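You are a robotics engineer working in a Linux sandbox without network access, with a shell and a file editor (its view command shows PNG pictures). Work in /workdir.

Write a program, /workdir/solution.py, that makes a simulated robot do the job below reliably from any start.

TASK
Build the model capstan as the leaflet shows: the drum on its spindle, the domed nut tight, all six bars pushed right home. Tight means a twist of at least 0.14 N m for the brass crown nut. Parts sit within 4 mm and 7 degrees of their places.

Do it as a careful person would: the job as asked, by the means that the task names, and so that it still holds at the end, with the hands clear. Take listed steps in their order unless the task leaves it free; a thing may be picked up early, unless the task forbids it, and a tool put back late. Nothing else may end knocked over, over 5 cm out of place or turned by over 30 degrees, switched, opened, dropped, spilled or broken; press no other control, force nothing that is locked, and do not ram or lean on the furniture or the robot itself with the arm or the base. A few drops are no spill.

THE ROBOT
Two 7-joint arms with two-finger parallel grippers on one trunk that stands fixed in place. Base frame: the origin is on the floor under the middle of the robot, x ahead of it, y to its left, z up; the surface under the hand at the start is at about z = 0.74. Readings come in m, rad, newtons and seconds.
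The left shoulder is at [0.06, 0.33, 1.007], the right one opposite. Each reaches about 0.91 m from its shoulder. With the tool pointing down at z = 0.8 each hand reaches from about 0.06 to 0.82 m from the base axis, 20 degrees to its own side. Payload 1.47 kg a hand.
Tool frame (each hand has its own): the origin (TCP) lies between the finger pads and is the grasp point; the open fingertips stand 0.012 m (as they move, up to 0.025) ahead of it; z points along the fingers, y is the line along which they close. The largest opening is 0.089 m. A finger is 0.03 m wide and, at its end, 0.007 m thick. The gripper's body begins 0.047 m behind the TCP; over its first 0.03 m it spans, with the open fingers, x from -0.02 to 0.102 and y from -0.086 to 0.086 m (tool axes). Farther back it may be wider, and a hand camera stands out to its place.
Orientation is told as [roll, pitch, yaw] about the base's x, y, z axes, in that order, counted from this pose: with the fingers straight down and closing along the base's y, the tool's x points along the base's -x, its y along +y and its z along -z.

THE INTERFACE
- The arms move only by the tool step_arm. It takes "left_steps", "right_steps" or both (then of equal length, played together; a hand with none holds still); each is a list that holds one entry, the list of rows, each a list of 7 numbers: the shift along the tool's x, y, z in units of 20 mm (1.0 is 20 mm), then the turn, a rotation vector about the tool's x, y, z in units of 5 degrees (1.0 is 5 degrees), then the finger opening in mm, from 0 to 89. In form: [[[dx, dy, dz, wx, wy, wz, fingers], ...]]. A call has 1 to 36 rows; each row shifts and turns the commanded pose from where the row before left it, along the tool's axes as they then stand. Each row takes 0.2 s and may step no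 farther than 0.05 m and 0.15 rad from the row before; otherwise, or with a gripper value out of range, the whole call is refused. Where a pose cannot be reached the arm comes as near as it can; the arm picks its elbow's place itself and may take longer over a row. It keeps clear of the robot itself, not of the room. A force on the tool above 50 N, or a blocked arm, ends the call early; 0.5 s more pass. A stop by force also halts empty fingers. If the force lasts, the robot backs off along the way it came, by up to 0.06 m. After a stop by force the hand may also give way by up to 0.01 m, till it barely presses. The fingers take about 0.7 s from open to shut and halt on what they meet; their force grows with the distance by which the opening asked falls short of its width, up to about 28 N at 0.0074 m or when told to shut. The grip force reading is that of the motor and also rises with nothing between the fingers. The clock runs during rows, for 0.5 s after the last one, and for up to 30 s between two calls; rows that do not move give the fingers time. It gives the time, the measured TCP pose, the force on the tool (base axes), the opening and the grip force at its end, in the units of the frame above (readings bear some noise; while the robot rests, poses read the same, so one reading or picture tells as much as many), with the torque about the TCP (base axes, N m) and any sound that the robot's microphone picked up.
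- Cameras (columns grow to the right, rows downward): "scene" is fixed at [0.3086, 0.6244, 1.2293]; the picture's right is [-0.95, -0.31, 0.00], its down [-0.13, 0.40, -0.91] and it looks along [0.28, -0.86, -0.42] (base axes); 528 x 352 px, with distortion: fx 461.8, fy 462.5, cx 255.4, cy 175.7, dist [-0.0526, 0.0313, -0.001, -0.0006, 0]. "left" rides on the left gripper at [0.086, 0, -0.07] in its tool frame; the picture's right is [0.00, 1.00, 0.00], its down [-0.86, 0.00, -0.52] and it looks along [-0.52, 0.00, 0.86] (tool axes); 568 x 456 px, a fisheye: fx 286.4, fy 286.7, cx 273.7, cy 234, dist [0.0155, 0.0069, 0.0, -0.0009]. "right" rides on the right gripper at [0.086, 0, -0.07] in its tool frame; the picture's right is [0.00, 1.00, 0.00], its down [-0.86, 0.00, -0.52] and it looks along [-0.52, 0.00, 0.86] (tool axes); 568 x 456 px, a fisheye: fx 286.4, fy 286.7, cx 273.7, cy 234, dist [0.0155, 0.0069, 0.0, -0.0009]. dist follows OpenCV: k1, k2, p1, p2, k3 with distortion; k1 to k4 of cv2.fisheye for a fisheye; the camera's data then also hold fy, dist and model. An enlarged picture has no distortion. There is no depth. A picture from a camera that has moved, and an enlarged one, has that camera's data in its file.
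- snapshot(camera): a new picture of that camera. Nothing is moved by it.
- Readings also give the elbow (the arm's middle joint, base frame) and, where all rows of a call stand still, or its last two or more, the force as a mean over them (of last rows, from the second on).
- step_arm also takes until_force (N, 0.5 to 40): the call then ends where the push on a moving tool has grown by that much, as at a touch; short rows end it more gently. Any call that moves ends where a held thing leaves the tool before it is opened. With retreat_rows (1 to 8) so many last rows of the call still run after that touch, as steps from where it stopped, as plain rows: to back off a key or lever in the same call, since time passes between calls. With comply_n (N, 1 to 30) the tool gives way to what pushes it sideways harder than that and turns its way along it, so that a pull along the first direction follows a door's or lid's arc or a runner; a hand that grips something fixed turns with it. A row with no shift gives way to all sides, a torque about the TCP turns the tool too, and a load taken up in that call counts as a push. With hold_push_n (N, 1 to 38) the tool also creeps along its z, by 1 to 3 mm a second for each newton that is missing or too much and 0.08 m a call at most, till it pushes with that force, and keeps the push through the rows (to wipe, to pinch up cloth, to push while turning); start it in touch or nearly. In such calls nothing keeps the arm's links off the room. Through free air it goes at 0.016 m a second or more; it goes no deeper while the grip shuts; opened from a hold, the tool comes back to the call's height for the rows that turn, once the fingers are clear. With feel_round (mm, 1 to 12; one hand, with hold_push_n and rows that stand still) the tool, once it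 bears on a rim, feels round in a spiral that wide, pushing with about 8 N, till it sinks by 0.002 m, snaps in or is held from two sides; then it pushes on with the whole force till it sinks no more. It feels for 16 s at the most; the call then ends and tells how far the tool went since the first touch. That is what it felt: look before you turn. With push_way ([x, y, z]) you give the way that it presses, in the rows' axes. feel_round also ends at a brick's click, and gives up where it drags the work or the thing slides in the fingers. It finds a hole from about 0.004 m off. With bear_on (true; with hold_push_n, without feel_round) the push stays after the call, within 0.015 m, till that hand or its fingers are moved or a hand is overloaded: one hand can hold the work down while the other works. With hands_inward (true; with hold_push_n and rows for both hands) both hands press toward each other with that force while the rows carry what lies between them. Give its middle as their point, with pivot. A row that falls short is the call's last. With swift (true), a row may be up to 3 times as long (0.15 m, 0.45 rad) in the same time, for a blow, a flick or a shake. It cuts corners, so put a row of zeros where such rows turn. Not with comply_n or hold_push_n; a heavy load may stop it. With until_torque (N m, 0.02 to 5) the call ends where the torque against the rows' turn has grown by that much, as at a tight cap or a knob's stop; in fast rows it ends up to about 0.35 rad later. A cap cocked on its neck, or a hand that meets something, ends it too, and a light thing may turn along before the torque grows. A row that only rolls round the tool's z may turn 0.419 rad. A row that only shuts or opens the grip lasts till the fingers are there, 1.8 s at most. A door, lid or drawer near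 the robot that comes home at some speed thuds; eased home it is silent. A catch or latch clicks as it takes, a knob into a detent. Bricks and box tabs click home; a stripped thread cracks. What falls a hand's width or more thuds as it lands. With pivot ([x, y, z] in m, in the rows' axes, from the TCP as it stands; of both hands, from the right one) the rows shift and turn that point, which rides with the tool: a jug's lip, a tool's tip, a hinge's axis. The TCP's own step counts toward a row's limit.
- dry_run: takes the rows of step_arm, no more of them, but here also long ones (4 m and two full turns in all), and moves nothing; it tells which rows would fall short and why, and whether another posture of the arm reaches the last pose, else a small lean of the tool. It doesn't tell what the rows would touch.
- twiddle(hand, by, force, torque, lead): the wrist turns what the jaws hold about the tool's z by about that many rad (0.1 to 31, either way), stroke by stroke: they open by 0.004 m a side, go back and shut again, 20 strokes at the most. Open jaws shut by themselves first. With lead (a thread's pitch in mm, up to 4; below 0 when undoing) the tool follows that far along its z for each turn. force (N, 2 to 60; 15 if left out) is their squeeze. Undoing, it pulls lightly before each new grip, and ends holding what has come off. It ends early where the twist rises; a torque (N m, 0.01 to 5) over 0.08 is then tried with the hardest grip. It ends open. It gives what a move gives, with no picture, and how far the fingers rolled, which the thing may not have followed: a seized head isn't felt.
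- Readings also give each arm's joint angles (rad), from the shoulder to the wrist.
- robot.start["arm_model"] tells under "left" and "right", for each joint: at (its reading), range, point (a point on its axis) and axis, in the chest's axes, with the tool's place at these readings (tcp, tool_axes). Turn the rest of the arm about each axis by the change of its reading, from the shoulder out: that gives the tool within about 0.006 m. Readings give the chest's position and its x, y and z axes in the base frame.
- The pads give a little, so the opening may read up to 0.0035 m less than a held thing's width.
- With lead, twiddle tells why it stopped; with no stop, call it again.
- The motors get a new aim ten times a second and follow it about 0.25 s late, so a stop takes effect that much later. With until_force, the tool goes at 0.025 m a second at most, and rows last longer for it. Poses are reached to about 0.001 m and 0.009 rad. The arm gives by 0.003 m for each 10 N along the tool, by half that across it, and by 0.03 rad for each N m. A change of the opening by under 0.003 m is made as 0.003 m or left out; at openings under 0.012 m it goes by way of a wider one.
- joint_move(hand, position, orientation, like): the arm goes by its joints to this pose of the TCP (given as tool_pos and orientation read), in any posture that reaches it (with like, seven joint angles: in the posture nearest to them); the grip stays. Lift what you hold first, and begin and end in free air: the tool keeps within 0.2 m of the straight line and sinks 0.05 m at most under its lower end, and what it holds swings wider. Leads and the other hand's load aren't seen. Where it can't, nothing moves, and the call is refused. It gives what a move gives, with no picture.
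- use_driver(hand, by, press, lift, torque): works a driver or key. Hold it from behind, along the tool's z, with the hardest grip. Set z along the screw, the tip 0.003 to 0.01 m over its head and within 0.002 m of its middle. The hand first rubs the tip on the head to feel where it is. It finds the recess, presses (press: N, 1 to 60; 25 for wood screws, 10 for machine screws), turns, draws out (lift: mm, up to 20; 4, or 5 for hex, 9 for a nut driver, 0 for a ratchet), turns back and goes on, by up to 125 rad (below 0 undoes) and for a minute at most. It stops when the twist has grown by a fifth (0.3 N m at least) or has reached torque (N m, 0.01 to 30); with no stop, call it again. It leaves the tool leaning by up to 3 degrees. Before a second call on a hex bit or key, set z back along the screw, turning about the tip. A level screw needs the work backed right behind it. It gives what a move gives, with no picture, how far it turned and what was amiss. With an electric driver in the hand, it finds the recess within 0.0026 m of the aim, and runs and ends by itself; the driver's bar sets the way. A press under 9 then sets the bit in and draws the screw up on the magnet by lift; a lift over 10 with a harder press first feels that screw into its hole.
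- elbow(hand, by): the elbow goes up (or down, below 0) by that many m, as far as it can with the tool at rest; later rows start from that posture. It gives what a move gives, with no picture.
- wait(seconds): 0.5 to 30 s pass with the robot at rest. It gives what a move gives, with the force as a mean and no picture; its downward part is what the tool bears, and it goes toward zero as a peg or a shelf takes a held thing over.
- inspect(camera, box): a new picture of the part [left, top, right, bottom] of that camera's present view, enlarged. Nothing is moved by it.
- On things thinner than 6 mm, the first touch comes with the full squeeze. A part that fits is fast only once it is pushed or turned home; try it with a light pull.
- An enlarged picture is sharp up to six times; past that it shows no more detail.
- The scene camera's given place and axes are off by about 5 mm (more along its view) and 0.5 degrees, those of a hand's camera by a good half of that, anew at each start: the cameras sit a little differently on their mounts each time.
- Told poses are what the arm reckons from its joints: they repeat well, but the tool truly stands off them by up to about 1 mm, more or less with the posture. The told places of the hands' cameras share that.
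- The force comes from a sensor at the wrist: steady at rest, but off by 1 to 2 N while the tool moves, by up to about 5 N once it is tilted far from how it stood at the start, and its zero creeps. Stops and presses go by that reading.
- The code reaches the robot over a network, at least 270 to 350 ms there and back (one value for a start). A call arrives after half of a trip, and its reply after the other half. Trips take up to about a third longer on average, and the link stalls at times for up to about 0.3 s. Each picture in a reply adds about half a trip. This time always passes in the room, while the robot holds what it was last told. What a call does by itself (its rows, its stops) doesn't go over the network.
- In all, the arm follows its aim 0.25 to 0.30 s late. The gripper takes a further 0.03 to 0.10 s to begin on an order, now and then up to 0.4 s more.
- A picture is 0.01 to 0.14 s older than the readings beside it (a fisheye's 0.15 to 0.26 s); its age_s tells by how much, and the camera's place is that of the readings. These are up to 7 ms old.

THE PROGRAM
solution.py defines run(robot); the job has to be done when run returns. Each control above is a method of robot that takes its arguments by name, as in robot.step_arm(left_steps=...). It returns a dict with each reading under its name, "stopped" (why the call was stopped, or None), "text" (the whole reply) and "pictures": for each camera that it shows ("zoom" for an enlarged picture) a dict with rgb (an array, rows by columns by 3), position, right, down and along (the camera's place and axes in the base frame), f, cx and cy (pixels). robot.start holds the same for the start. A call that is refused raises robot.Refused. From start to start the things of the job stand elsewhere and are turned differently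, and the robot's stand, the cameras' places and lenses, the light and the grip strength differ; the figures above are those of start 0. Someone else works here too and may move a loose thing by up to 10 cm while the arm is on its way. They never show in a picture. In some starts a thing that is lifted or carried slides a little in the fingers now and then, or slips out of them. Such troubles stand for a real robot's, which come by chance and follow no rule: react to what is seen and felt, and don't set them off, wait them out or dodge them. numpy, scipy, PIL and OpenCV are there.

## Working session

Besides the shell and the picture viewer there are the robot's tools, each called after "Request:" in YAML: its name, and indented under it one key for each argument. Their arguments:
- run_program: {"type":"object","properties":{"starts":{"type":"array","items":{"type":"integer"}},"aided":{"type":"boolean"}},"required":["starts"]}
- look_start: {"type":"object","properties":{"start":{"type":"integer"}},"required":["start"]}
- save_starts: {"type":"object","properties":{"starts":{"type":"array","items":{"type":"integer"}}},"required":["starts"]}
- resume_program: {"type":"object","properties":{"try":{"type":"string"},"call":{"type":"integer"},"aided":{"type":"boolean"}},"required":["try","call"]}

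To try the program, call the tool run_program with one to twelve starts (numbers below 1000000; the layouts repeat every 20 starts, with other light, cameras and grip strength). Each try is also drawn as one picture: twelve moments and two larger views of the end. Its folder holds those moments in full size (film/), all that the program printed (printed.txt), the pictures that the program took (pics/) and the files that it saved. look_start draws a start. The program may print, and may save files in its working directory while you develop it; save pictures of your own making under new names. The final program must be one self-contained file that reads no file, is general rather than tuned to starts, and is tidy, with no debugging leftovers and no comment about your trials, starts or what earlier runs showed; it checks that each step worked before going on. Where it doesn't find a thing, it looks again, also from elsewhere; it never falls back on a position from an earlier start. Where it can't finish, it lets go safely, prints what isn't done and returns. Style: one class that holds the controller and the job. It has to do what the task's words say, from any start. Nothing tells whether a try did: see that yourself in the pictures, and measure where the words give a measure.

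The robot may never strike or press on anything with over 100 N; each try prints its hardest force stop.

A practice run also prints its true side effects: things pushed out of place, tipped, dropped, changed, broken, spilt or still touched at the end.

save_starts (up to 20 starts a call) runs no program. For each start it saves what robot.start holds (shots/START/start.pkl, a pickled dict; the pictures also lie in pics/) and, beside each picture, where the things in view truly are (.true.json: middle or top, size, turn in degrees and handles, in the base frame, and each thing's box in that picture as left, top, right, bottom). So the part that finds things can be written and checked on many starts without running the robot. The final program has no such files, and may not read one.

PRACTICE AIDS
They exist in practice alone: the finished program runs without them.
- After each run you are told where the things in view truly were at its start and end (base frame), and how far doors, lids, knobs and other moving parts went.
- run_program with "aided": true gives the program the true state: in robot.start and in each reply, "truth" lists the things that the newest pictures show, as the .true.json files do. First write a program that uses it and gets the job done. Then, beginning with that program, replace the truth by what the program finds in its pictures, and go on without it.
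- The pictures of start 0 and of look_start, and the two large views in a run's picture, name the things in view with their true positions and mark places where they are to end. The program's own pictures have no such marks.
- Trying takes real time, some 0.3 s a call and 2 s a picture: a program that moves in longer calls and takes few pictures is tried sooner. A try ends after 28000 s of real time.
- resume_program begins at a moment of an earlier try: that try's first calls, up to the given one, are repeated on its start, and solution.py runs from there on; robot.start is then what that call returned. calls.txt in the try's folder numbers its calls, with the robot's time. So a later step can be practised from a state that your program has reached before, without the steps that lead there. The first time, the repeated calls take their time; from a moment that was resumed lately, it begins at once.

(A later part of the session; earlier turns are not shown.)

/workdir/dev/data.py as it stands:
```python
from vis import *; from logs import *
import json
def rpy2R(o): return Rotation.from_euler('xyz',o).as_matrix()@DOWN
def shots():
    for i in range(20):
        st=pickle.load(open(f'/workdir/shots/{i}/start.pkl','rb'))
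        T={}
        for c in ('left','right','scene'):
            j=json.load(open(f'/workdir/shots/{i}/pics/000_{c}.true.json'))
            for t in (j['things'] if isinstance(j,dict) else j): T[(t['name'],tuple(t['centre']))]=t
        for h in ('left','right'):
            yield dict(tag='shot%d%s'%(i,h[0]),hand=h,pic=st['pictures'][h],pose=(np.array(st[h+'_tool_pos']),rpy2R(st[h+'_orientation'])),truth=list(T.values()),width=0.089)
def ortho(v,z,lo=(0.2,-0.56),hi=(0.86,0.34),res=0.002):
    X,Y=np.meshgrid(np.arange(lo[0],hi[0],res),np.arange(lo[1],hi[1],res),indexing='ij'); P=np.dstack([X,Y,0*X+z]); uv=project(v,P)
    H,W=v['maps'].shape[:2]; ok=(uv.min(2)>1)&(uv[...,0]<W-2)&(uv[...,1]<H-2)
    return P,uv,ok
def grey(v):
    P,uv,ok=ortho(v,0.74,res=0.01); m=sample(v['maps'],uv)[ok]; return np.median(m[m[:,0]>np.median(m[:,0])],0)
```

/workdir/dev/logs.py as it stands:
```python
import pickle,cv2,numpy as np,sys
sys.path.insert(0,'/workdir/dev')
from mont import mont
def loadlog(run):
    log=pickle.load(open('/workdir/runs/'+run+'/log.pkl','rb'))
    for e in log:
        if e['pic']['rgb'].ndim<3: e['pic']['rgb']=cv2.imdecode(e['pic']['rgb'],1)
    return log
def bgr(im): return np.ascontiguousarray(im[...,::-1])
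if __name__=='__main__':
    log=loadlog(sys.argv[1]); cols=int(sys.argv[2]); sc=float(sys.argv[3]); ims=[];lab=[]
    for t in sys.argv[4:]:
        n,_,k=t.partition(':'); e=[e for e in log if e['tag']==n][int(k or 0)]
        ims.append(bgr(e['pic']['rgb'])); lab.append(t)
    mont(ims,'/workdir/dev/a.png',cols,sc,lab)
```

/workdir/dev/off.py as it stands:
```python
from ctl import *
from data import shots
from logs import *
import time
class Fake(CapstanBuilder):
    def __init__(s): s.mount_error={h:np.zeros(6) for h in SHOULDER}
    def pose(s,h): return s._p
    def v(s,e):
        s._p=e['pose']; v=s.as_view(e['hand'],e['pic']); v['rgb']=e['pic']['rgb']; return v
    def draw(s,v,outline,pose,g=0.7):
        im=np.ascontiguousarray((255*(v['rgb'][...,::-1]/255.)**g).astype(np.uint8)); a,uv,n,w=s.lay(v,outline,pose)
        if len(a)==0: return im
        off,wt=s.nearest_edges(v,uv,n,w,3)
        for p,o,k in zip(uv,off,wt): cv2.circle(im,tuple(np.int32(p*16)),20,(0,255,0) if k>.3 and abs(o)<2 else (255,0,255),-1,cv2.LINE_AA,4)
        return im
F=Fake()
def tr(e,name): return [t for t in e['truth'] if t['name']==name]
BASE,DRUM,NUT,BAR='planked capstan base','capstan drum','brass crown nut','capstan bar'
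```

```bash
cd /workdir; sed -n 800,1200p dev/ctl.py
```

```text
        return max(grasps, key=lambda pose: (-self.times_failed(pose), min(self.room(pose, opening), 0.015)))

    def drum_grasp(self, drum):
        """The hand leans back by as much as it will need to reach over the spindle."""
        place = drum[0] + (DRUM_HEIGHT - 0.01) * UP
        lean = np.clip((span(self.axis - SHOULDER[LEFT]) - 0.63) / 0.2, 0.5, 0.85)
        yaws = self.outward(LEFT, place) + np.arange(0.55, 2.5, 0.2)
        return self.roomiest([self.leaned(LEFT, place, tool_axes(yaw, -lean)) for yaw in yaws], 89)

    def fallen_grasp(self, drum):
        """From above, across the fallen drum's head or else from end to end."""
        grasps = []
        for quarter, height in ((0, 0.058), (2, 0.058), (1, 0.038), (3, 0.038)):
            place, yaw = drum[0] + drum[1] @ (-0.01, 0, height), bearing(drum[1][:, 2]) + quarter * np.pi / 2
            if abs(wrap(yaw - self.outward(LEFT, place))) > LEAST_SWING:
                grasps.append(self.leaned(LEFT, place, tool_axes(yaw)))
        return self.roomiest(grasps, 89)

    def nut_grasp(self, nut):
        swings = sorted(np.arange(0.45, 5.8, 0.05), key=lambda swing: abs(swing - 1.2))
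        yaws = self.outward(RIGHT, nut[0]) + np.array(swings)
        return self.roomiest([self.leaned(RIGHT, nut[0] + 0.0275 * UP + shift * heading(yaw), tool_axes(yaw))
                              for shift in (0, 0.006, -0.006) for yaw in yaws], 45)

    def bar_grasp(self, bar):
        """At the bar's middle or else, with the very fingertips, toward either end."""
        first = self.outward(RIGHT, bar[0]) + LEAST_SWING
        grasps = []
        for yaw in np.arange((bearing(bar[1][:, 0]) - first) % np.pi, 2 * (np.pi - LEAST_SWING), np.pi) + first:
            for shift, depth in ((0, 0.015), (-0.018, 0.02), (0.018, 0.02)):
                place, axes = self.leaned(RIGHT, bar[0] + shift * heading(yaw), tool_axes(yaw))
                grasps.append((place - max(depth, TABLE + 0.0275 - place[2]) * axes[:, 2], axes))
        return self.roomiest(grasps, BAR_OPENING)

    def straddle(self, hand, pose, opening):
        """Comes in along the open fingers from a little way off."""
        self.opening[hand] = opening
        start = self.hover(pose, opening, 0.03)
        if np.linalg.norm(turn_between(self.aim[hand][1], start[1])) > 0.3:
            self.travel(hand, start)
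        self.settle(hand, start)
        if self.touch(hand, pose, 6):
            raise RuntimeError("the fingers met something on their way in")

    def grip(self, hand, pose, opening, width):
        self.straddle(hand, pose, opening)
        if abs(self.fingers(hand, 0) - width) > 0.004:
            raise RuntimeError("the fingers did not shut on the part")

    def close_up(self, hand, outline, pose, spread, grasp, least):
        """Measures a thing from just over the place where it is to be gripped. Returns pose, share and view."""
        self.opening[hand], back = (89, 0.07) if hand == LEFT else (50, 0.05)
        self.travel(hand, self.hover(grasp(pose), self.opening[hand], back))
        view = self.zoom(hand, outline, pose, 0.025)
        pose, share, _ = self.fit([view], outline, pose, spread)
        if share < least:
            raise RuntimeError("the part is no longer where it was seen")
        return pose, share, view

    def pick(self, hand, pose, grasp, opening, width):
        """Grips the thing at this pose and notes how it sits in the fingers."""
        self.failed.append(grasp)
        self.grip(hand, grasp, opening, width)
        self.failed.pop()
        place, axes = compose(invert(self.pose(hand)), pose)
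        tilt = np.arctan2(-axes[0, 2], -axes[2, 2])
        self.in_hand[hand] = place * (1, 0, 1), turn([0, tilt, 0]) @ FINGERS_DOWN
        self.picked_at[hand] = self.held(hand)
        self.hanging[hand] = np.linalg.norm(place) - 0.02

    def let_go(self, hand):
        """Opens the fingers a little and draws them back."""
        self.in_hand.pop(hand, None)
        if self.opening[hand] == 0:
            self.fingers(hand, min(89, 1000 * self.now[hand + "_width"] + 16))
        if self.aim[hand][0][2] < CLEAR:
            place, axes = compose(self.aim[hand], (-0.03 * UP, LEVEL))
            self.go(hand, (place, axes), self.reachable(hand, (at(place, max(place[2], CLEAR)), axes)))
        self.opening[hand] = 89

    def put_back(self, hand):
        """Sets what the hand holds down where it was picked up, and lets go."""
        if hand in self.in_hand:
            place, axes = self.picked_at[hand]
            self.travel(hand, self.holding_at(hand, (place + 0.03 * UP, axes)))
            self.touch(hand, self.holding_at(hand, (place - 0.005 * UP, axes)), 3)
        self.let_go(hand)

    def lower_on_spindle(self, hand, yaw, seat, slack):
        """Lowers the held drum or nut over the spindle, feeling for the way. Returns whether it went on."""
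        def over(z):
            return self.holding_at(hand, (at(self.axis, z), turn(yaw * UP)))

        self.settle(hand, over(SPINDLE_TIP + 0.01))
        for _ in range(8):
            place, axes = self.aim[hand]
            self.touch(hand, (at(place, over(seat - 0.008)[0][2]), axes), 5, 0.003)
            if self.held(hand)[0][2] < seat + slack:
                return True
            if place[2] - self.aim[hand][0][2] < 0.0015:
                self.follow(hand, [self.aim[hand]] * 5, hold_push_n=6, feel_round=3, push_way=(axes.T @ -UP).tolist())
        place, axes = self.aim[hand]
        self.go(hand, (at(place, over(SPINDLE_TIP + 0.02)[0][2]), axes))
        return False

    # ---------------------------------------------------------------- the job
    # Each step looks at the model, returns True if its part is built, and else does what comes next.

    def mount_drum(self):
        self.axis = self.find(LEFT, "base", self.find_base)[0]
        if self.planks is None:
            self.planks = self.plank_angle(self.view_deck(LEFT))
        if self.drum_is_seated():
            self.park(LEFT)
            return True
        drum = self.find(LEFT, "drum", self.find_drum)
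        if drum[1][2, 2] < 0.5:
            self.right_drum(drum)
            return False
        drum = self.calibrate(LEFT, self.drum_outline, drum)
        drum = self.close_up(LEFT, self.drum_outline, drum, STANDING, self.drum_grasp, 0.45)[0]
        self.stand = drum[0] if self.stand is None else self.stand
        self.pick(LEFT, drum, self.drum_grasp(drum), 89, 2 * DRUM_RADIUS)

        def yaw():
            return self.outward(LEFT, self.axis) + 0.55

        def station():
            return self.holding_at(LEFT, (at(self.axis, SPINDLE_TIP + 0.022), turn(yaw() * UP)))

        for _ in range(4):
            self.sight_base(LEFT, self.disc_outline, station)
            self.sight_held(LEFT, (0.005, 0.001, 0.005, 0.01, 0.1, 0), 0.4, self.drum_outline)
            if self.lower_on_spindle(LEFT, yaw(), SEAT, 0.015):
                self.let_go(LEFT)
                return False
        raise RuntimeError("the drum does not go onto the spindle")

    def right_drum(self, drum):
        """Stands a fallen drum up about where it stood; unless its head points at the robot, first lays it so."""
        drum = self.close_up(LEFT, self.fallen_outline, drum, FALLEN, self.fallen_grasp, 0.4)[0]
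        aside = (drum[0] if self.stand is None else self.stand) - self.axis
        stand = at(self.axis + max(span(aside), 0.19) * heading(bearing(aside)), TABLE)
        grasp = compose(drum, ((-0.006, 0, DRUM_HEIGHT - 0.01), tool_axes(0, -0.85)))
        sweep = wrap(np.pi - bearing(drum[1][:, 2]))
        if abs(sweep) < 0.6 and self.room(grasp, 89) > 0.005 and not self.times_failed(grasp):
            self.pick(LEFT, drum, grasp, 89, 2 * DRUM_RADIUS)
            self.picked_at[LEFT] = stand, turn((self.outward(LEFT, stand) + 0.55) * UP)
        else:
            grasp = self.fallen_grasp(drum)
            width = 2 * DRUM_RADIUS if abs(grasp[1][:, 1] @ drum[1][:, 2]) < 0.5 else DRUM_HEIGHT
            self.pick(LEFT, (at(grasp[0], TABLE), LEVEL), grasp, 89, width)
            self.picked_at[LEFT] = stand, turn(sweep * UP) @ self.picked_at[LEFT][1]
        self.put_back(LEFT)
        self.unwind(LEFT)

    def drum_is_seated(self):
        guess = self.axis, LEVEL
        view = self.zoom(LEFT, self.capstan_outline, guess)
        return self.fit([view], self.capstan_outline, guess, STANDING_ROUGHLY)[1] > 0.55

    def draw_near(self, nut_on):
        """Slides the base toward the right shoulder if the upright hand would not reach over it."""
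        if span(self.axis - SHOULDER[RIGHT]) < REACH + 0.004:
            return False
        top, width = (NUT_TIGHT + 0.025, NUT_WIDTH) if nut_on else (DRUM_TOP - 0.004, 2 * DRUM_RADIUS)

        def grasp():
            pitch = (span(self.axis - SHOULDER[RIGHT]) - REACH) / 0.2 + 0.1
            return at(self.axis, top), tool_axes(self.outward(RIGHT, self.axis) + 0.45, -pitch)

        self.sight_base(RIGHT, self.capstan_outline, lambda: compose(grasp(), (-0.07 * UP, LEVEL)))
        place, axes = grasp()
        self.grip(RIGHT, (place, axes), 89, width)
        pull = (REACH - 0.002 - span(self.axis - SHOULDER[RIGHT])) * heading(self.outward(RIGHT, self.axis))
        self.go(RIGHT, (place + pull, axes), step=0.004)
        self.axis = self.axis + pull
        self.let_go(RIGHT)
        return True

    def side_station(self):
        """A pose from which the fingers, even when shut, hide little of the drum."""
        yaw = self.outward(RIGHT, self.axis) + 1.4
        return at(self.axis - 0.035 * heading(yaw) + 0.075 * heading(yaw + np.pi / 2), CLEAR), tool_axes(yaw)

    def top_station(self):
        """A pose from which the drum's top shows between the open fingers."""
        return at(self.axis, CLEAR + 0.01), tool_axes(self.outward(RIGHT, self.axis) + 1.2)

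    def nut_height(self):
        """The height of the nut's underside on the spindle, or None if it is not there."""
        self.sight_base(RIGHT, self.capstan_outline, self.top_station)
        guess = at(self.axis, NUT_TIGHT + 0.003), LEVEL
        view = self.zoom(RIGHT, self.nut_outline, guess, 0.008)
        pose, share, _ = self.fit([view], self.dome_outline, guess, (0.0002, 0.0002, 0.005, 0, 0, 0), 0.008)
        return pose[0][2] if share > 0.16 else None

    def mount_nut(self):
        if RIGHT not in self.calibrated:
            self.sight_base(RIGHT, self.capstan_outline, self.top_station)
            self.draw_near(False)
            self.axis = self.calibrate(RIGHT, self.capstan_outline, (self.axis, LEVEL))[0]
        height = self.nut_height()
        if height is not None and self.nut_stopped and height < NUT_TIGHT + 0.0015:
            return True
        if self.draw_near(height is not None):
            return False
        if height is None:
            self.place_nut()
        else:
            self.turn_nut(height)
        return False

    def place_nut(self):
        self.nut_stopped = False
        nut = self.find(RIGHT, "crown nut", self.find_nut)
        nut = self.close_up(RIGHT, self.nut_outline, nut, STANDING, self.nut_grasp, 0.5)[0]
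        self.pick(RIGHT, nut, self.nut_grasp(nut), 45, NUT_WIDTH)

        def yaw():
            return self.outward(RIGHT, self.axis) + 1.2

        def station():
            return self.holding_at(RIGHT, (at(self.axis, SPINDLE_TIP + 0.02), turn(yaw() * UP)))

        for _ in range(4):
            self.sight_base(RIGHT, self.capstan_outline, station)
            self.sight_held(RIGHT, (0.001, 0.001, 0.002, 0, 0, 0), 0.15, self.nut_outline)
            if self.lower_on_spindle(RIGHT, yaw(), SPINDLE_TIP - 0.004, 0.002):
                self.let_go(RIGHT)
                return
        raise RuntimeError("the nut does not go onto the thread")

    def turn_nut(self, height):
        """Runs the nut down; one that has jammed high up on the thread is first backed off."""
        pose = at(self.axis, height + 0.0265), tool_axes(self.outward(RIGHT, self.axis) + 1.2)
        self.opening[RIGHT] = 45
        self.travel(RIGHT, compose(pose, (-0.03 * UP, LEVEL)))
        self.grip(RIGHT, pose, 45, NUT_WIDTH)
        way = -0.3 if self.nut_stopped else 1.0
        reply = self.read(self.robot.twiddle(hand=RIGHT, by=20 * way, lead=float(np.sign(way)), torque=NUT_TWIST))
        self.nut_stopped = way > 0 and "torque" in (reply["stopped"] or "")
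        self.aim[RIGHT] = self.pose(RIGHT)
        self.let_go(RIGHT)

    def bar_pose(self, angle, radius, droop=0.0):
        """A bar that points at the drum's axis along heading(angle), with its middle this far out."""
        place = at(self.axis - radius * heading(angle), SOCKET - droop * (radius - PIVOT))
        return place, turn(angle * UP) @ turn([0, -droop, 0])

    def mount_bars(self):
        bars = self.survey_bars()
        taken = [angle for angle, _, _ in bars]
        self.radius = BAR_HOME + BAR_HALF if bars else DRUM_RADIUS
        if len(bars) == 6 and abs(wrap(taken[0] - self.planks, SIXTH)) < 0.1:
            return self.finish_bars(bars)
        if self.draw_near(True):
            return False
        first = self.outward(RIGHT, self.axis) + LEAST_SWING
        aligned = first + (self.planks - first) % SIXTH
        in_the_way = [angle for angle in taken if 0.1 < wrap(angle - first) < SIXTH + 0.12]
        if len(bars) == 6:
            self.turn_drum(self.grip_mounted_bar(aligned + wrap(taken[0] - aligned, SIXTH)), aligned)
        elif in_the_way:
            self.turn_drum(self.grip_mounted_bar(in_the_way[0]), first)
        else:
            self.fetch_bar()
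            self.turn_drum(self.insert_bar(taken), aligned if len(bars) == 5 else first)
        self.let_go(RIGHT)
        return False

    def finish_bars(self, bars):
        """Turning the drum shakes the bars in their sockets: sees to one that has crept out or aside."""
        crept = [angle for angle, out, _ in bars if out > (LOOSE if among(angle, self.pushed) else CREPT)]
        askew = [angle for angle, _, aside in bars if abs(aside) > ASKEW and not among(angle, self.straightened)]
        if crept:
            self.pushed.append(crept[0])
            self.straightened = []
            self.grip_mounted_bar(crept[0])
        elif askew:
            self.straightened.append(askew[0])
            self.straddle(RIGHT, self.hover_over_bar(askew[0], 0.082), 30)
            for opening in (21, 17, 1000 * BAR_WIDTH + 2.3, 30):
                self.fingers(RIGHT, opening)
        else:
            return True
        self.let_go(RIGHT)
        return False

    def hover_over_bar(self, angle, radius):
        """Goes to just over a mounted bar, in line with its socket, and returns the pose that grips it there.

        Over the far bars the hand leans so that the wrist stays above the drum, within reach.
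        """
        near = abs(wrap(angle - self.outward(RIGHT, self.axis))) < np.pi / 2
        axes = tool_axes(angle + np.pi) if near else tool_axes(angle, radius / WRIST)
        place = self.bar_pose(angle, radius, DROOP)[0]
        self.opening[RIGHT] = 30
        self.travel(RIGHT, (place - 0.045 * axes[:, 2], axes))
        return place - 0.015 * axes[:, 2], axes

    def grip_mounted_bar(self, angle):
        """Grips a bar in the drum and pushes it home. It is first eased back and lifted level, or it may jam."""
        self.grip(RIGHT, self.hover_over_bar(angle, BAR_HOME), 30, BAR_WIDTH)
        hold = compose(invert(self.bar_pose(angle, BAR_HOME, DROOP)), self.aim[RIGHT])
        self.go(RIGHT, compose(self.bar_pose(angle, BAR_HOME + 0.003), hold), step=0.002)
        self.push_home(angle)
        return angle

    def fetch_bar(self):
        bar = self.find(RIGHT, "next bar", self.find_bar)
        bar, share, view = self.close_up(RIGHT, self.bar_outline, bar, LYING, self.bar_grasp, 0.42)
        if share < 0.75:  # it may lean on a rail of the rest
            leaning = self.in_line(view, bar[0], TABLE + 0.014), bar[1]
            bar, share = self.fit_tilted(view, self.bar_outline, leaning, LEANING, 0.85)
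        if share < (0.6 if self.has_ends(view, bar) else 0.85):
            raise RuntimeError("what looked like a bar is none")
        self.pick(RIGHT, bar, self.bar_grasp(bar), BAR_OPENING, BAR_WIDTH)

    def insert_bar(self, taken):
        """Pushes the held bar home in a free socket. Returns the angle at which it went in."""
        for lift in (0.0015, 0.0024, 0.0006, 0.0015, -0.0003, 0.0033):
            view = self.sight_base(RIGHT, self.capstan_outline, self.side_station)
            angle, plain = self.socket_angle(view, self.axis)
            last = self.outward(RIGHT, self.axis) + LEAST_SWING + SIXTH + 0.12
            angle = last - (last - angle) % SIXTH
            if plain < 0.3 or among(angle, taken):
                raise RuntimeError("no free socket faces the hand")

            def along(radius):
                place, axes = self.bar_pose(angle, radius)
                return self.holding_at(RIGHT, (place + lift * UP, axes))

            self.travel(RIGHT, along(0.122))
            self.sight_held(RIGHT, (0.005, 0.0005, 0.004, 0, 0.1, 0.005), 0.4, self.bar_end_outline, self.bar_tip_outline)
            self.settle(RIGHT, along(0.092))
            self.touch(RIGHT, along(BAR_HOME - 0.004), 3.5, 0.002)
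            if span(self.held(RIGHT)[0] - self.axis) < BAR_HOME + 0.003:
                self.axis = at(self.held(RIGHT)[0] + BAR_HOME * heading(angle), SEAT)
                del self.in_hand[RIGHT]
                return angle
            self.go(RIGHT, along(0.1), step=0.004)
        raise RuntimeError("the bar does not go into the socket")

    def push_home(self, angle):
        place, axes = self.aim[RIGHT]
        if not self.touch(RIGHT, (place + 0.02 * heading(angle), axes), 3.5, 0.001):
            raise RuntimeError("the bar met no stop in its socket")

    def turn_drum(self, angle, goal):
        """Turns the drum by the gripped bar, a little past the goal and back to take out the play."""
        sweep = wrap(goal - angle)
        place, axes = self.aim[RIGHT]
        arm = place - self.axis - 0.0007 * heading(angle)
        past = sweep + 0.04 * np.sign(sweep)
        steps = [*(past * (1 - np.cos(np.linspace(0, np.pi, 33))) / 2), (past + sweep) / 2, sweep, sweep]
        self.follow(RIGHT, [(self.axis + turn(step * UP) @ arm, turn(step * UP) @ axes) for step in steps])
        self.pushed, self.straightened = [], []
        self.push_home(angle + sweep)

    def attempt(self, hand, name, step, rounds):
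        """Repeats a step till it finds its part built, setting down what it holds after each mishap."""
        for _ in range(rounds):
            try:
                if step():
                    return True
            except (RuntimeError, self.robot.Refused) as problem:
                print(f"{name}: {problem}")
                self.recover(hand)
        return False

    def recover(self, hand):
        for action in (self.put_back, self.let_go):
            try:
                self.aim[hand] = self.pose(hand)
                action(hand)
                self.unwind(hand)
                return
            except (RuntimeError, self.robot.Refused) as problem:
                print(f"letting go: {problem}")

    def build(self):
        steps = [(RIGHT, "right arm ready", lambda: self.take_posture(RIGHT), 2),
                 (LEFT, "left arm ready", lambda: self.take_posture(LEFT), 2),
                 (LEFT, "drum on the spindle", self.mount_drum, 12),
                 (RIGHT, "nut tight", self.mount_nut, 14),
                 (RIGHT, "six bars home", self.mount_bars, 32)]
        while steps and self.attempt(*steps[0]):
            steps.pop(0)
        for hand in SHOULDER:
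            self.attempt(hand, "hand clear", lambda: self.park(hand) or True, 2)
        print("not done: " + ", ".join(step[1] for step in steps) if steps else "the capstan is built")


def run(robot):
    CapstanBuilder(robot).build()
```

```bash
cd /workdir; cat dev/wrap.py dev/mk.sh dev/ev.sh dev/drop.py dev/stats.py dev/fin.py dev/show.py dev/ed.py
```

```text
# ------------------------------------------------------------------ development logging
import pickle, sys, time, traceback
NAMES = {'capstan_outline': ('planked capstan base', SEAT), 'disc_outline': ('planked capstan base', SEAT),
         'drum_outline': ('capstan drum', -0.038), 'nut_outline': ('brass crown nut', -0.008),
         'dome_outline': ('brass crown nut', -0.008), 'top_outline': ('capstan drum', SEAT), 'fallen_outline': ('capstan drum', 0), 'bar_outline': ('capstan bar', 0), 'bar_end_outline': ('capstan bar', 0)}
LIMIT = 4
class Logged(CapstanBuilder):
    def __init__(s, robot):
        s.log = []; s.events = []; s.T = None; s.depth = 0
        for h in SHOULDER:
            if h not in robot.start.get('pictures', {}): robot.start.setdefault('pictures', {})[h] = robot.snapshot(camera=h)['pictures'][h]
        super().__init__(robot)
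    def ev(s, *a):
        s.events.append('%6.1f ' % s.now['clock'] + ' '.join(str(x) for x in a))
    def read(s, r):
        super().read(r)
        if 'truth' in r and r.get('pictures'): s.T = r['truth']
        odd = [l for l in r['text'].split('\n') if not l.startswith(('clock', 'left_', 'right_', 'chest')) and 'joints allow' not in l and not r.get('pictures')]
        if odd:
            h = 'right' if 'right' in r['text'].split('clock')[0] or 'left' not in ' '.join(odd) else 'left'
            s.ev('>', sys._getframe(2).f_code.co_name, ' / '.join(l.replace('the force on the tool changed by as much as was asked; the commanded pose now', '')[:110].split('  l')[0] for l in odd), s.now[h + '_tool_pos'], s.now[h + '_force'])
        return r
    def as_view(s, hand, pic):
        v = super().as_view(hand, pic); p = dict(pic); p['rgb'] = cv2.imencode('.jpg', pic['rgb'], [1, 97, cv2.IMWRITE_JPEG_SAMPLING_FACTOR, cv2.IMWRITE_JPEG_SAMPLING_FACTOR_444])[1]
        v['n'] = len(s.log)
        s.log.append(dict(tag=sys._getframe(2).f_code.co_name + ('W' if 'dist' in pic else ''), hand=hand, pic=p, pose=s.pose(hand), width=s.now[hand + '_width'],
                          joints=s.now[hand + '_joint angles'], elbow=s.now[hand + '_elbow'], truth=s.T, clock=s.now['clock'], error=s.mount_error[hand].copy(), fits=[]))
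        return v
    def fit(s, views, outline, pose, spread, *a):
        p, q, e = super().fit(views, outline, pose, spread, *a); name = 'bar_outline' if isinstance(outline, tuple) and len(outline) > 1 else (outline[0] if isinstance(outline, tuple) else outline).__name__; who = sys._getframe(1).f_code.co_name; who = sys._getframe(2).f_code.co_name if who == 'fit_tilted' else who; err = ''
        if s.T and name in NAMES:
            ts = [t for t in s.T if t['name'] == NAMES[name][0]]; z = NAMES[name][1]
            if ts:
                t = min(ts, key=lambda t: np.linalg.norm(t['centre'] - p[0])); c = np.array(t['centre']); c = at(c, z) if z > 0 else c + z * UP
                if name == 'fallen_outline': c = c - 0.038 * p[1][:, 2]
                err = 'err %s tilt %s/%.1f' % ((views[0]['tool'][1].T @ (p[0] - c) * 1000).round(1), t['tilt'], np.degrees(np.arccos(min(1, abs(p[1][2, 2])))))
        s.log[views[-1]['n']]['fits'].append((name, pose, p, q, spread))
        if who != 'find_bar' and (name != 'fallen_outline' or q > 0.5 or who != 'find_drum') and (who != 'survey_bars' or 0.3 < q < 0.9):
            s.ev('#%d' % views[-1]['n'], who, name[:-8], 'q%.2f' % q, p[0].round(4), err, (e * 1000).round(1) if len(a) > 1 else '')
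        return p, q, e
    def straddle(s, hand, pose, opening):
        s.ev('straddle', pose[0].round(3), 'swing %.2f' % s.swing(hand, pose), 'room %.1f' % (1000 * s.room(pose, opening))); super().straddle(hand, pose, opening)
    def shine(s, view, nut):
        x = super().shine(view, nut)
        if view['fisheye'] is None: s.ev('shine %.2f' % x)
        return x
    def socket_angle(s, view, axis):
        a, q = super().socket_angle(view, axis); t = [t for t in s.T or [] if t['name'] == 'capstan drum']
        s.ev('socket q%.2f' % q, 'err %.1f' % np.degrees(wrap(a - np.radians(t[0]['yaw']), SIXTH)) if t else ''); return a, q
    def survey_bars(s):
        b = super().survey_bars(); o = s.outward(RIGHT, s.axis)
        s.ev('BARS', ' '.join('%d:%.1f/%.1f' % (round(np.degrees(wrap(a - o))), r * 1000, l * 1000) for a, r, l in b), 'J', s.now['right_joint angles'][2], 'planks %.0f' % np.degrees(s.planks), ('derr %.1f perr %.1f' % (np.degrees(wrap(b[0][0] - np.radians(s.tr('capstan drum')['yaw']), SIXTH)), np.degrees(wrap(s.planks - np.radians(s.tr('planked capstan base')['yaw']), np.pi)))) if b and s.T else ''); return b
    def unwind(s, hand):
        j = s.now[hand + '_joint angles']; r = super().unwind(hand)
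        if r: s.ev('UNWOUND', hand, j)
        return r
    def tr(s, n): return [t for t in s.T if t['name'] == n][0]
    def push_home(s, a):
        p = s.pose(RIGHT)[0]; super().push_home(a); s.ev('pushed %.1f' % (np.linalg.norm(s.pose(RIGHT)[0] - p) * 1000))
    def sight_held(s, hand, *a):
        old = s.in_hand[hand]; super().sight_held(hand, *a); new = s.in_hand[hand]
        s.ev('held', (new[0] * 1000).round(1), 'slid', ((new[0] - old[0]) * 1000).round(1), np.degrees(turn_between(old[1], new[1])).round(1))
    def recover(s, hand):
        s.ev('PROBLEM', sys.exc_info()[1], [f.name for f in traceback.extract_tb(sys.exc_info()[2])][1:], s.now[hand + '_tool_pos'], s.now[hand + '_orientation'], s.now[hand + '_joint angles'], s.now['text'][:300].split('clock')[0]); super().recover(hand)
        s.depth += 1
        if s.depth >= LIMIT: raise KeyboardInterrupt
def run(robot):
    j = Logged(robot)
    try: j.build()
    except KeyboardInterrupt: print('dev limit')
    finally:
        pickle.dump(j.log, open('log.pkl', 'wb')); open('events.txt', 'w').write('\n'.join(j.events) + '\n')
#!/bin/bash
cd /workdir; cat dev/ctl.py dev/wrap.py $1 > solution.py; python -m pyflakes dev/ctl.py 2>/dev/null; python -c "import solution"
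#!/bin/bash
# compact event view
grep -v "find_nut nut q0.[0-4]" /workdir/runs/$1/events.txt | sed -E 's/stopped in row ([0-9]+) \((left|right) hand\):[ a-z]*/r\1 /; s/ tilt 0\/0.0//; s/ +/ /g; s/\[ /[/g' | cut -c1-${2:-150}

# ------------------------------------------------------------------ practice drops
LIMIT = 14
class Dropper(Logged):
    cutting = False
    def travel(s, hand, pose):
        if hand in s.in_hand and sys._getframe(1).f_code.co_name == 'sight_base':
            w = s.now[hand + '_width']; name = 'capstan drum' if w > 0.04 else 'brass crown nut' if w > 0.018 else 'capstan bar'
            if DROPS.get(name, 0) > 0 and s.skip.setdefault(name, int(s.rng.integers(SKIP.get(name, 1)))) <= 0:
                DROPS[name] -= 1; s.cutting = name
            elif name in s.skip: s.skip[name] -= 1
        super().travel(hand, pose)
    def follow(s, hand, poses, **feel):
        if not s.cutting: return super().follow(hand, poses, **feel)
        name, s.cutting = s.cutting, False
        way = np.cumsum([np.linalg.norm(b[0] - a[0]) for a, b in zip([s.aim[hand]] + poses, poses)])
        k = max(3, int(np.searchsorted(way, way[-1] * s.rng.uniform(*WHERE))))
        first = max(0, k - 30)
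        if first: super().follow(hand, poses[:first])
        rows = []; wide = 1000 * s.now[hand + '_width'] + 6
        for i, pose in enumerate((poses + poses[-1:] * 6)[first:k + 4]):
            shift, spin = compose(invert(s.aim[hand]), pose); s.aim[hand] = pose
            rows.append([*(shift / 0.02).tolist(), *(np.degrees(turn_between(LEVEL, spin)) / 5).tolist(), wide if i + first >= k - 1 else 0.0])
        s.read(s.robot.step_arm(**{hand + '_steps': [rows]})); s.aim[hand] = s.pose(hand); where = s.held(hand)[0]; del s.in_hand[hand]
        s.read(s.robot.wait(seconds=3)); s.fingers(hand, 0)
        T = []
        for c in ('scene', hand):
            r = s.robot.snapshot(camera=c); T += [t for t in r.get('truth', []) if t['name'] == name and (name != 'capstan bar' or abs(t['centre'][2] - 0.757) > 0.0015 and abs(t['centre'][2] - 0.83) > 0.0015)]
        t = T[0] if T else None
        line = 'DROP %s from %s (%.3f off axis) -> %s' % (name, where.round(3), span(where - s.axis), t and (t['centre'], 'tilt', t['tilt'], 'moved %.3f axis %.3f' % (span(t['centre'] - where), span(t['centre'] - s.axis))))
        s.ev(line); print(line)
        if STOP and (not t or (t['tilt'] > 5 or t['centre'][2] > {'capstan drum': 0.78, 'brass crown nut': 0.75, 'capstan bar': 0.76}[name]) or DROPS[name] == 0 and sum(DROPS.values()) == 0): raise KeyboardInterrupt
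        raise RuntimeError('dropped on purpose')
def run(robot):
    j = Dropper(robot); j.skip = {}; j.rng = np.random.default_rng(int(robot.start['pictures']['left']['rgb'].sum()) + SEED)
    try: j.build()
    except KeyboardInterrupt: print('dev limit')
    finally:
        pickle.dump(j.log, open('log.pkl', 'wb')); open('events.txt', 'w').write('\n'.join(j.events) + '\n')
import sys,glob,re,collections,numpy as np
Q=collections.defaultdict(list); ER=collections.defaultdict(list); sh=[]
for f in sorted(sum([glob.glob('/workdir/runs/%s_*/events.txt'%r) for r in sys.argv[1:]],[])):
    L=open(f).read().split('\n'); name=f.split('/')[-2]; tries=[]; n=0
    for i,l in enumerate(L):
        m=re.match(r'\s*\S+ #\d+ (\w+) (\w+) q(\S+) \[.*?\](?: err \[(.*?)\])?',l)
        if m:
            e=np.array(m[4].split(),float) if m[4] else np.zeros(3)
            good=np.abs(e).max()<12
            Q[m[1],m[2],good].append((float(m[3]),name[4:].replace('start','')))
            if good and float(m[3])>0.4: ER[m[1],m[2]].append(np.abs(e).max())
            if m[1]=='find_nut' and 'shine' in L[i+1]: Q['shine','',good].append((float(L[i+1].split()[-1]),name[9:]))
        if 'socket q' in l: n+=1
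        if 'BARS' in l and n: tries.append(n); n=0
    bars=[l for l in L if 'BARS' in l]
    print(name,'tries',tries,'surveys',len(bars),'feel',sum('lower_on' in l for l in L),'rmax',max(re.findall(r', (6\d\.\d)\)',bars[-1]) or [0]) if bars else '',[l.split('PROBLEM')[1].split('[')[0].strip()[:40]+'@'+l.split()[0] for l in L if 'PROBLEM' in l])
for k in sorted(Q):
    v=sorted(Q[k]); print(k,len(v),'low' if k[2] else 'high',(v[:3] if k[2] else v[::-1][:3]),'med %.2f'%v[len(v)//2][0],'maxerr %.1f'%max(ER[k[:2]]) if k[2] and ER[k[:2]] else '')
from off import *
import glob,sys
for f in sorted(sum([glob.glob('/workdir/runs/%s_*/log.pkl'%r) for r in sys.argv[1:]],[])):
    e=pickle.load(open(f,'rb'))[-1]
    if not e['truth']: continue
    d=tr(e,DRUM)[0]; R=[]
    for b in tr(e,BAR):
        v=np.array(b['centre'])-d['centre']; a=wrap(bearing(v)-np.radians(d['yaw']),SIXTH)
        R.append((round(span(v)*1000-66,1),round(span(v)*a*1000,1),round(np.degrees(wrap(np.radians(b['yaw']-d['yaw']),SIXTH)))))
    R=np.array(R); print(f.split('/')[-2],'rad',R[:,0],'lat',R[:,1],'yaw',R[:,2].astype(int),'worst %.1f'%np.sqrt(R[:,0]**2+R[:,1]**2+2.3**2).max())
import sys
from off import *
# python show.py RUN cols scale n n n ... ; n+ draws fits
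log=loadlog(sys.argv[1]); cols=int(sys.argv[2]); sc=float(sys.argv[3]); ims=[];lab=[]
for t in sys.argv[4:]:
    e=log[int(t.rstrip('+'))]
    if t.endswith('+') and e['fits']:
        F.mount_error[e['hand']]=e['error']; v=F.v(e); name,g,p,q,_=max(e['fits'],key=lambda f:f[3])
        ims.append(F.draw(v,getattr(F,name),p)); lab.append('%s %s q%.2f'%(t,e['tag'],q))
    else:
        ims.append(bgr(e['pic']['rgb'])); lab.append(t+' '+e['tag'])
mont(ims,'/workdir/dev/a.png',cols,sc,lab)
s=open('/workdir/dev/ctl.py').read()
def rep(a,b):
    global s
    assert s.count(a)==1,(s.count(a),a)
    s=s.replace(a,b)
def cut(a,b,new):
    global s
    i=s.index(a); j=s.index(b,i); s=s[:i]+new+s[j:]
def save(): open('/workdir/dev/ctl.py','w').write(s)
```

Request:
resume_program:
  try: "032_start13"
  call: 68
  aided: true

```text
start 13: the program ran to its end; ended at 343 s after 81 calls; force stops 0; side effects: none; picture: runs/049_start13/film.png
truly, at the start (base frame, m): planked capstan base middle [0.704, -0.005, 0.798], turned -164.0 degrees; capstan drum middle [0.643, 0.183, 0.778], turned -135.0 degrees; capstan bar middle [0.575, -0.191, 0.757], turned -94.0 degrees; capstan bar middle [0.617, -0.195, 0.757], turned -99.0 degrees; capstan bar middle [0.659, -0.199, 0.757], turned -95.0 degrees; capstan bar middle [0.701, -0.204, 0.757], turned -93.0 degrees; capstan bar middle [0.743, -0.208, 0.757], turned -98.0 degrees; capstan bar middle [0.784, -0.212, 0.757], turned -96.0 degrees; brass crown nut middle [0.493, -0.099, 0.748], turned -130.0 degrees; orange funnel middle [0.608, 0.31, 0.761], turned -90.0 degrees; safety goggles middle [0.25, -0.65, 0.987], turned -180.0 degrees; towing winch middle [0.541, 0.385, 0.753], turned -96.0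 degrees; brass thumb nut middle [0.673, 0.31, 0.748], turned 90.0 degrees; ballast bar middle [0.603, 0.385, 0.748], turned -93.0 degrees; ballast bar middle [0.653, 0.385, 0.748], turned -87.0 degrees; bar rest middle [0.68, -0.202, 0.746], turned -96.0 degrees
truly, at the end (base frame, m): planked capstan base middle [0.686, -0.014, 0.798], turned -165.0 degrees; capstan drum middle [0.685, -0.014, 0.807], turned -148.0 degrees; capstan bar middle [0.575, -0.191, 0.757], turned -94.0 degrees; capstan bar middle [0.617, -0.195, 0.757], turned -99.0 degrees; capstan bar middle [0.659, -0.199, 0.757], turned -95.0 degrees; capstan bar middle [0.701, -0.204, 0.757], turned -93.0 degrees; capstan bar middle [0.743, -0.208, 0.757], turned -98.0 degrees; capstan bar middle [0.784, -0.212, 0.757], turned -96.0 degrees; brass crown nut middle [0.584, -0.015, 0.748], turned -136.0 degrees; bar rest middle [0.68, -0.202, 0.746], turned -96.0 degrees; towing winch middle [0.541, 0.385, 0.753], turned -96.0 degrees; orange funnel middle [0.608, 0.31, 0.761], turned -90.0 degrees; ballast bar middle [0.603, 0.385, 0.748], turned -93.0 degrees; green tugboat deck middle [0.511, 0.612, 0.754], turned -90.0 degrees; ballast bar middle [0.653, 0.385, 0.748], turned -87.0 degrees; brass thumb nut middle [0.673, 0.31, 0.748], turned 90.0 degrees
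nut tight: the fingers met something on their way in
nut tight: the fingers met something on their way in
nut tight: the fingers met something on their way in
nut tight: the fingers met something on their way in
dev limit
```

```bash
cd /workdir; dev/ev.sh 047_start9 170 | tail -30; echo; dev/ev.sh 048_start11 170 | tail -30
```

```text
 181.9 #3 find_base capstan q0.57 [0.6946 -0.0251 0.7678] err [-0.4 -1.2 1.2] 
 181.9 #5 drum_is_seated capstan q0.57 [0.6945 -0.025 0.7679] err [-0.3 -1.1 1.1] 
 195.7 #6 sight_base capstan q0.83 [0.6943 -0.0253 0.7689] err [1.3 -0.2 0.1] 
 195.7 #6 sight_base capstan q0.83 [0.6943 -0.0252 0.7688] err [1.3 -0.2 0.2] 
 207.4 #9 calibrate capstan q0.84 [0.6936 -0.0243 0.769 ] err [0.5 0.2 -0. ] [-1.1 0.7 -0.3 -0.1 0.9 -0. ]
 211.9 #10 sight_base capstan q0.84 [0.6935 -0.0242 0.769 ] err [0.1 0.5 0. ] 
 211.9 #11 nut_height dome q0.04 [0.6935 -0.0242 0.8396] err [2.1 -55.1 -74.9] 
 211.9 #13 find_nut nut q0.79 [0.6382 -0.0274 0.7665] err [1.4 -0. -1.5] 
 211.9 shine 1.22
 227.5 #14 close_up nut q0.91 [0.6377 -0.0269 0.765 ] err [-0. -0.9 0. ] 
 227.5 straddle [0.638 -0.027 0.792] swing 5.45 room 2.5
 250.9 #15 sight_base capstan q0.75 [0.6935 -0.0243 0.7689] err [0.2 0.5 0.1] 
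 250.9 #16 sight_held nut q0.76 [0.6878 -0.0262 0.8769] err [1. 1.3 0.1] tilt 0/0.1 
 250.9 held [0.6 1. 26.8] slid [0.3 1. -0.5] [0. -0. -0.]
 259.8 > touch r8 [0.6939, -0.0241, 0.8789] [0.5, 0.3, 0.2]
 265.5 #17 sight_base capstan q0.79 [0.6937 -0.0244 0.7689] err [0.4 0.3 0.1] 
 265.5 #18 nut_height dome q0.60 [0.6937 -0.0244 0.8522] err [0.3 0.4 -0.2] 
 269.0 straddle [0.694 -0.024 0.879] swing 1.20 room -2.3
 337.8 > mount_nut fingers rolled: 16.581 / strokes: 6 [0.6926, -0.0234, 0.8775] [0.2, -0.1, 0.1]
 345.2 #19 sight_base capstan q0.87 [0.6924 -0.0242 0.7691] err [0.2 0.6 -0.1] 
 345.2 #20 nut_height dome q0.62 [0.6924 -0.0242 0.8497] err [0.2 0.6 0.3] 
 348.6 straddle [0.692 -0.024 0.876] swing 1.20 room -4.8
 417.4 > mount_nut fingers rolled: 16.581 / strokes: 6 [0.6935, -0.0242, 0.8741] [0.6, -0.4, -0.2]
 424.6 #21 sight_base capstan q0.85 [0.6928 -0.0244 0.7689] err [0.4 0.2 0.1] 
 424.6 #22 nut_height dome q0.74 [0.6927 -0.0244 0.8471] err [0.4 0.3 -0.1] 
 428.1 straddle [0.693 -0.024 0.874] swing 1.20 room -6.1
 479.3 > mount_nut fingers rolled: 4.503 / strokes: 5 / stopped: the twist at the wrist rose to the torque asked for [0.6929, -0.0249, 0.8732] [0.0, -0.2, -0.2]
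 493.6 #23 sight_base capstan q0.84 [0.6921 -0.0249 0.769 ] err [0.8 1. 0. ] 
 493.6 #24 nut_height dome q0.69 [0.692 -0.0249 0.8465] err [0.8 1.1 -0.5] 

 151.2 #3 find_base capstan q0.80 [0.545 -0.1127 0.771 ] err [0.9 0.5 -2. ] 
 151.2 #5 drum_is_seated capstan q0.83 [0.5449 -0.1127 0.7712] err [1. 0.5 -2.2] 
 162.4 #6 sight_base capstan q0.78 [0.5464 -0.1141 0.7689] err [1.1 -0.3 0.1] 
 162.4 #6 sight_base capstan q0.78 [0.5464 -0.114 0.7687] err [1. -0.3 0.3] 
 174.1 #9 calibrate capstan q0.81 [0.5468 -0.1143 0.769 ] err [0.6 -1.3 0. ] [0.3 -0.3 -0.4 -0.3 1.5 -0. ]
 178.6 #10 sight_base capstan q0.82 [0.5467 -0.1144 0.7689] err [1.5 -0.7 0.1] 
 178.6 #11 nut_height dome q0.06 [0.5467 -0.1144 0.8447] err [0.3 -18.7 0.3] 
 178.6 #16 find_nut nut q0.63 [0.5286 -0.1156 0.8456] err [0.7 -0.5 -0.6] 
 178.6 shine 1.65
 188.1 #17 close_up nut q0.58 [0.5288 -0.1155 0.845 ] err [0.7 0.6 -0. ] 
 188.1 straddle [0.523 -0.116 0.873] swing 2.75 room -4.7
 203.5 #18 sight_base capstan q0.78 [0.5468 -0.1143 0.769 ] err [1.3 -0.8 -0. ] 
 203.5 #19 sight_held nut q0.69 [0.5471 -0.1155 0.8769] err [1.5 -0. -0.9] tilt 0/0.2 
 203.5 held [7.8 -0.5 25.1] slid [1.2 -0.5 -1.4] [0. 0. 0.]
 211.9 > touch r8 [0.5459, -0.1067, 0.8784] [0.3, 0.6, 0.1]
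 217.9 #20 sight_base capstan q0.82 [0.5468 -0.1143 0.7689] err [1.4 -0.7 0.1] 
 217.9 #21 nut_height dome q0.55 [0.5469 -0.1143 0.8521] err [1.3 -0.8 -0.1] 
 221.3 straddle [0.547 -0.114 0.879] swing 1.20 room -2.4
 290.5 > mount_nut fingers rolled: 16.581 / strokes: 6 [0.546, -0.1126, 0.877] [-0.4, 0.5, -0.2]
 297.9 #22 sight_base capstan q0.86 [0.5466 -0.1138 0.7691] err [1.9 -0.5 -0.1] 
 297.9 #23 nut_height dome q0.39 [0.5466 -0.1138 0.8502] err [1.9 -0.5 -0.2] 
 301.3 straddle [0.547 -0.114 0.877] swing 1.20 room -4.3
 371.2 > mount_nut fingers rolled: 16.581 / strokes: 6 [0.5458, -0.1126, 0.875] [-0.1, 0.6, 0.3]
 378.6 #24 sight_base capstan q0.86 [0.5467 -0.114 0.7691] err [2. -0.6 -0.1] 
 378.6 #25 nut_height dome q0.71 [0.5467 -0.114 0.8477] err [2. -0.7 -0.7] 
 381.9 straddle [0.547 -0.114 0.874] swing 1.20 room -6.1
 424.2 > mount_nut fingers rolled: 4.451 / strokes: 4 / stopped: the twist at the wrist rose to the torque asked for [0.5463, -0.1128, 0.8727] [-0.1, 0.7, 0.2]
 433.6 #26 sight_base capstan q0.86 [0.547 -0.1138 0.769 ] err [0.9 -1. -0. ] 
 433.6 #27 nut_height dome q0.62 [0.5469 -0.1139 0.847 ] err [0.9 -0.9 -1. ] 
```

```bash
cd /workdir; dev/ev.sh 049_start13 260 | tail -40; python - <<'E'
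import sys; sys.path.insert(0,'dev')
from off import *
L=loadlog('049_start13')
for i,e in enumerate(L): print(i,e['tag'],e['clock'])
E
```

```text
 145.5 #5 drum_is_seated capstan q0.72 [0.688 -0.0115 0.7677] err [-2.5 2.1 1.3] 
 160.0 #6 sight_base capstan q0.54 [0.6858 -0.0131 0.7689] err [-0.9 0.2 0.1] 
 160.0 #6 sight_base capstan q0.73 [0.6857 -0.0125 0.7672] err [-1.6 0.2 1.8] 
 171.8 #9 calibrate capstan q0.79 [0.6854 -0.0129 0.769 ] err [-0.7 1. -0. ] [0.1 0.2 -2.1 -0.3 1.7 -0. ]
 176.3 #10 sight_base capstan q0.78 [0.6853 -0.0128 0.7692] err [-1.3 0.5 -0.2] 
 176.3 #11 nut_height dome q0.01 [0.6853 -0.0128 0.8483] err [7.9 -100.8 -108.5] 
 176.3 #13 find_nut nut q0.66 [0.5838 -0.0131 0.74 ] err [-1.9 -0. 0. ] 
 176.3 shine 1.07
 192.2 #14 close_up nut q0.82 [0.5848 -0.0142 0.74 ] err [-0.8 0.8 -0. ] 
 192.2 straddle [0.579 -0.014 0.768] swing 5.74 room -1.8
 200.3 > touch r6 [0.5792, -0.0145, 0.7852] [0.3, -0.6, 2.3]
 200.3 PROBLEM the fingers met something on their way in ['mount_nut', 'place_nut', 'pick', 'grip', 'straddle', 'straddle'] [0.5792, -0.0145, 0.7852] [0.004, -0.003, 0.011] [-0.138, 0.935, 0.915, 1.578, -0.824, 1.049, -2.142] 
 218.6 UNWOUND right [-0.166, 0.782, 1.016, 1.489, -0.682, 1.251, -2.217]
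 223.6 #15 sight_base capstan q0.75 [0.6853 -0.013 0.769 ] err [-1.1 0.5 -0. ] 
 223.6 #16 nut_height dome q0.00 [0.6854 -0.013 0.847 ] err [8.2 -101. -107. ] 
 223.6 #18 find_nut nut q0.67 [0.5844 -0.0135 0.7406] err [-1.5 -0.5 -0.6] 
 223.6 shine 1.15
 239.1 #19 close_up nut q0.88 [0.5847 -0.0142 0.74 ] err [-0.6 0.9 0. ] 
 239.1 straddle [0.579 -0.013 0.767] swing 5.59 room -5.8
 247.2 > touch r5 [0.5794, -0.0129, 0.7881] [-0.2, -0.9, 1.5]
 247.2 PROBLEM the fingers met something on their way in ['mount_nut', 'place_nut', 'pick', 'grip', 'straddle', 'straddle'] [0.5794, -0.0129, 0.7881] [0.007, 0.0, -0.138] [-0.206, 1.025, 1.051, 1.56, -0.953, 1.133, -1.939] 
 265.2 UNWOUND right [-0.232, 0.869, 1.155, 1.484, -0.803, 1.312, -2.009]
 270.1 #20 sight_base capstan q0.77 [0.6856 -0.0129 0.769 ] err [-1.2 0.3 -0. ] 
 270.1 #21 nut_height dome q0.00 [0.6856 -0.0129 0.849 ] err [7.9 -101.3 -109. ] 
 270.1 #23 find_nut nut q0.68 [0.5843 -0.0134 0.7402] err [-1.6 -0.5 -0.2] 
 270.1 shine 1.14
 279.6 #24 close_up nut q0.56 [0.5839 -0.0146 0.74 ] err [0.2 -0.4 0. ] 
 279.6 straddle [0.579 -0.018 0.767] swing 3.30 room -7.5
 288.2 > touch r10 [0.5797, -0.0177, 0.788] [-0.1, -0.4, 1.0]
 288.2 PROBLEM the fingers met something on their way in ['mount_nut', 'place_nut', 'pick', 'grip', 'straddle', 'straddle'] [0.5797, -0.0177, 0.788] [-0.005, 0.002, -2.435] [0.11, 0.749, 0.534, 1.614, -0.449, 0.904, 0.101] 
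 299.6 UNWOUND right [0.086, 0.592, 0.593, 1.524, -0.344, 1.131, 0.038]
 304.5 #25 sight_base capstan q0.77 [0.6854 -0.013 0.769 ] err [-1.1 0.5 -0.1] 
 304.5 #26 nut_height dome q0.01 [0.6854 -0.013 0.8488] err [7.7 -101.3 -108.6] 
 304.5 #28 find_nut nut q0.67 [0.5843 -0.0135 0.7403] err [-1.4 -0.5 -0.3] 
 304.5 shine 1.16
 320.2 #29 close_up nut q0.94 [0.5847 -0.0144 0.74 ] err [-0.5 0.8 0. ] 
 320.2 straddle [0.579 -0.013 0.767] swing 5.44 room -9.3
 325.6 > touch r6 [0.5795, -0.012, 0.7882] [-0.1, -0.1, 0.1]
 325.6 PROBLEM the fingers met something on their way in ['mount_nut', 'place_nut', 'pick', 'grip', 'straddle', 'straddle'] [0.5795, -0.012, 0.7882] [0.003, 0.002, -0.29] [-0.108, 0.911, 0.876, 1.569, -0.777, 1.038, -1.862] 
 343.1 UNWOUND right [-0.14, 0.759, 0.972, 1.487, -0.642, 1.237, -1.936]
0 __init__W 138.4
1 __init__W 138.4
2 findW 145.5
3 find_base 145.5
4 view_deck 145.5
5 drum_is_seated 145.5
6 sight_base 160.0
7 calibrate 163.8
8 calibrate 167.8
9 calibrate 171.8
10 sight_base 176.3
11 nut_height 176.3
12 findW 176.3
13 find_nut 176.3
14 close_up 192.2
15 sight_base 223.6
16 nut_height 223.6
17 findW 223.6
18 find_nut 223.6
19 close_up 239.1
20 sight_base 270.1
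21 nut_height 270.1
22 findW 270.1
23 find_nut 270.1
24 close_up 279.6
25 sight_base 304.5
26 nut_height 304.5
27 findW 304.5
28 find_nut 304.5
29 close_up 320.2
```

```bash
cd /workdir/dev; python show.py 049_start13 2 0.9 12 14+ 24+ 29+
```

```text
(no output)
```

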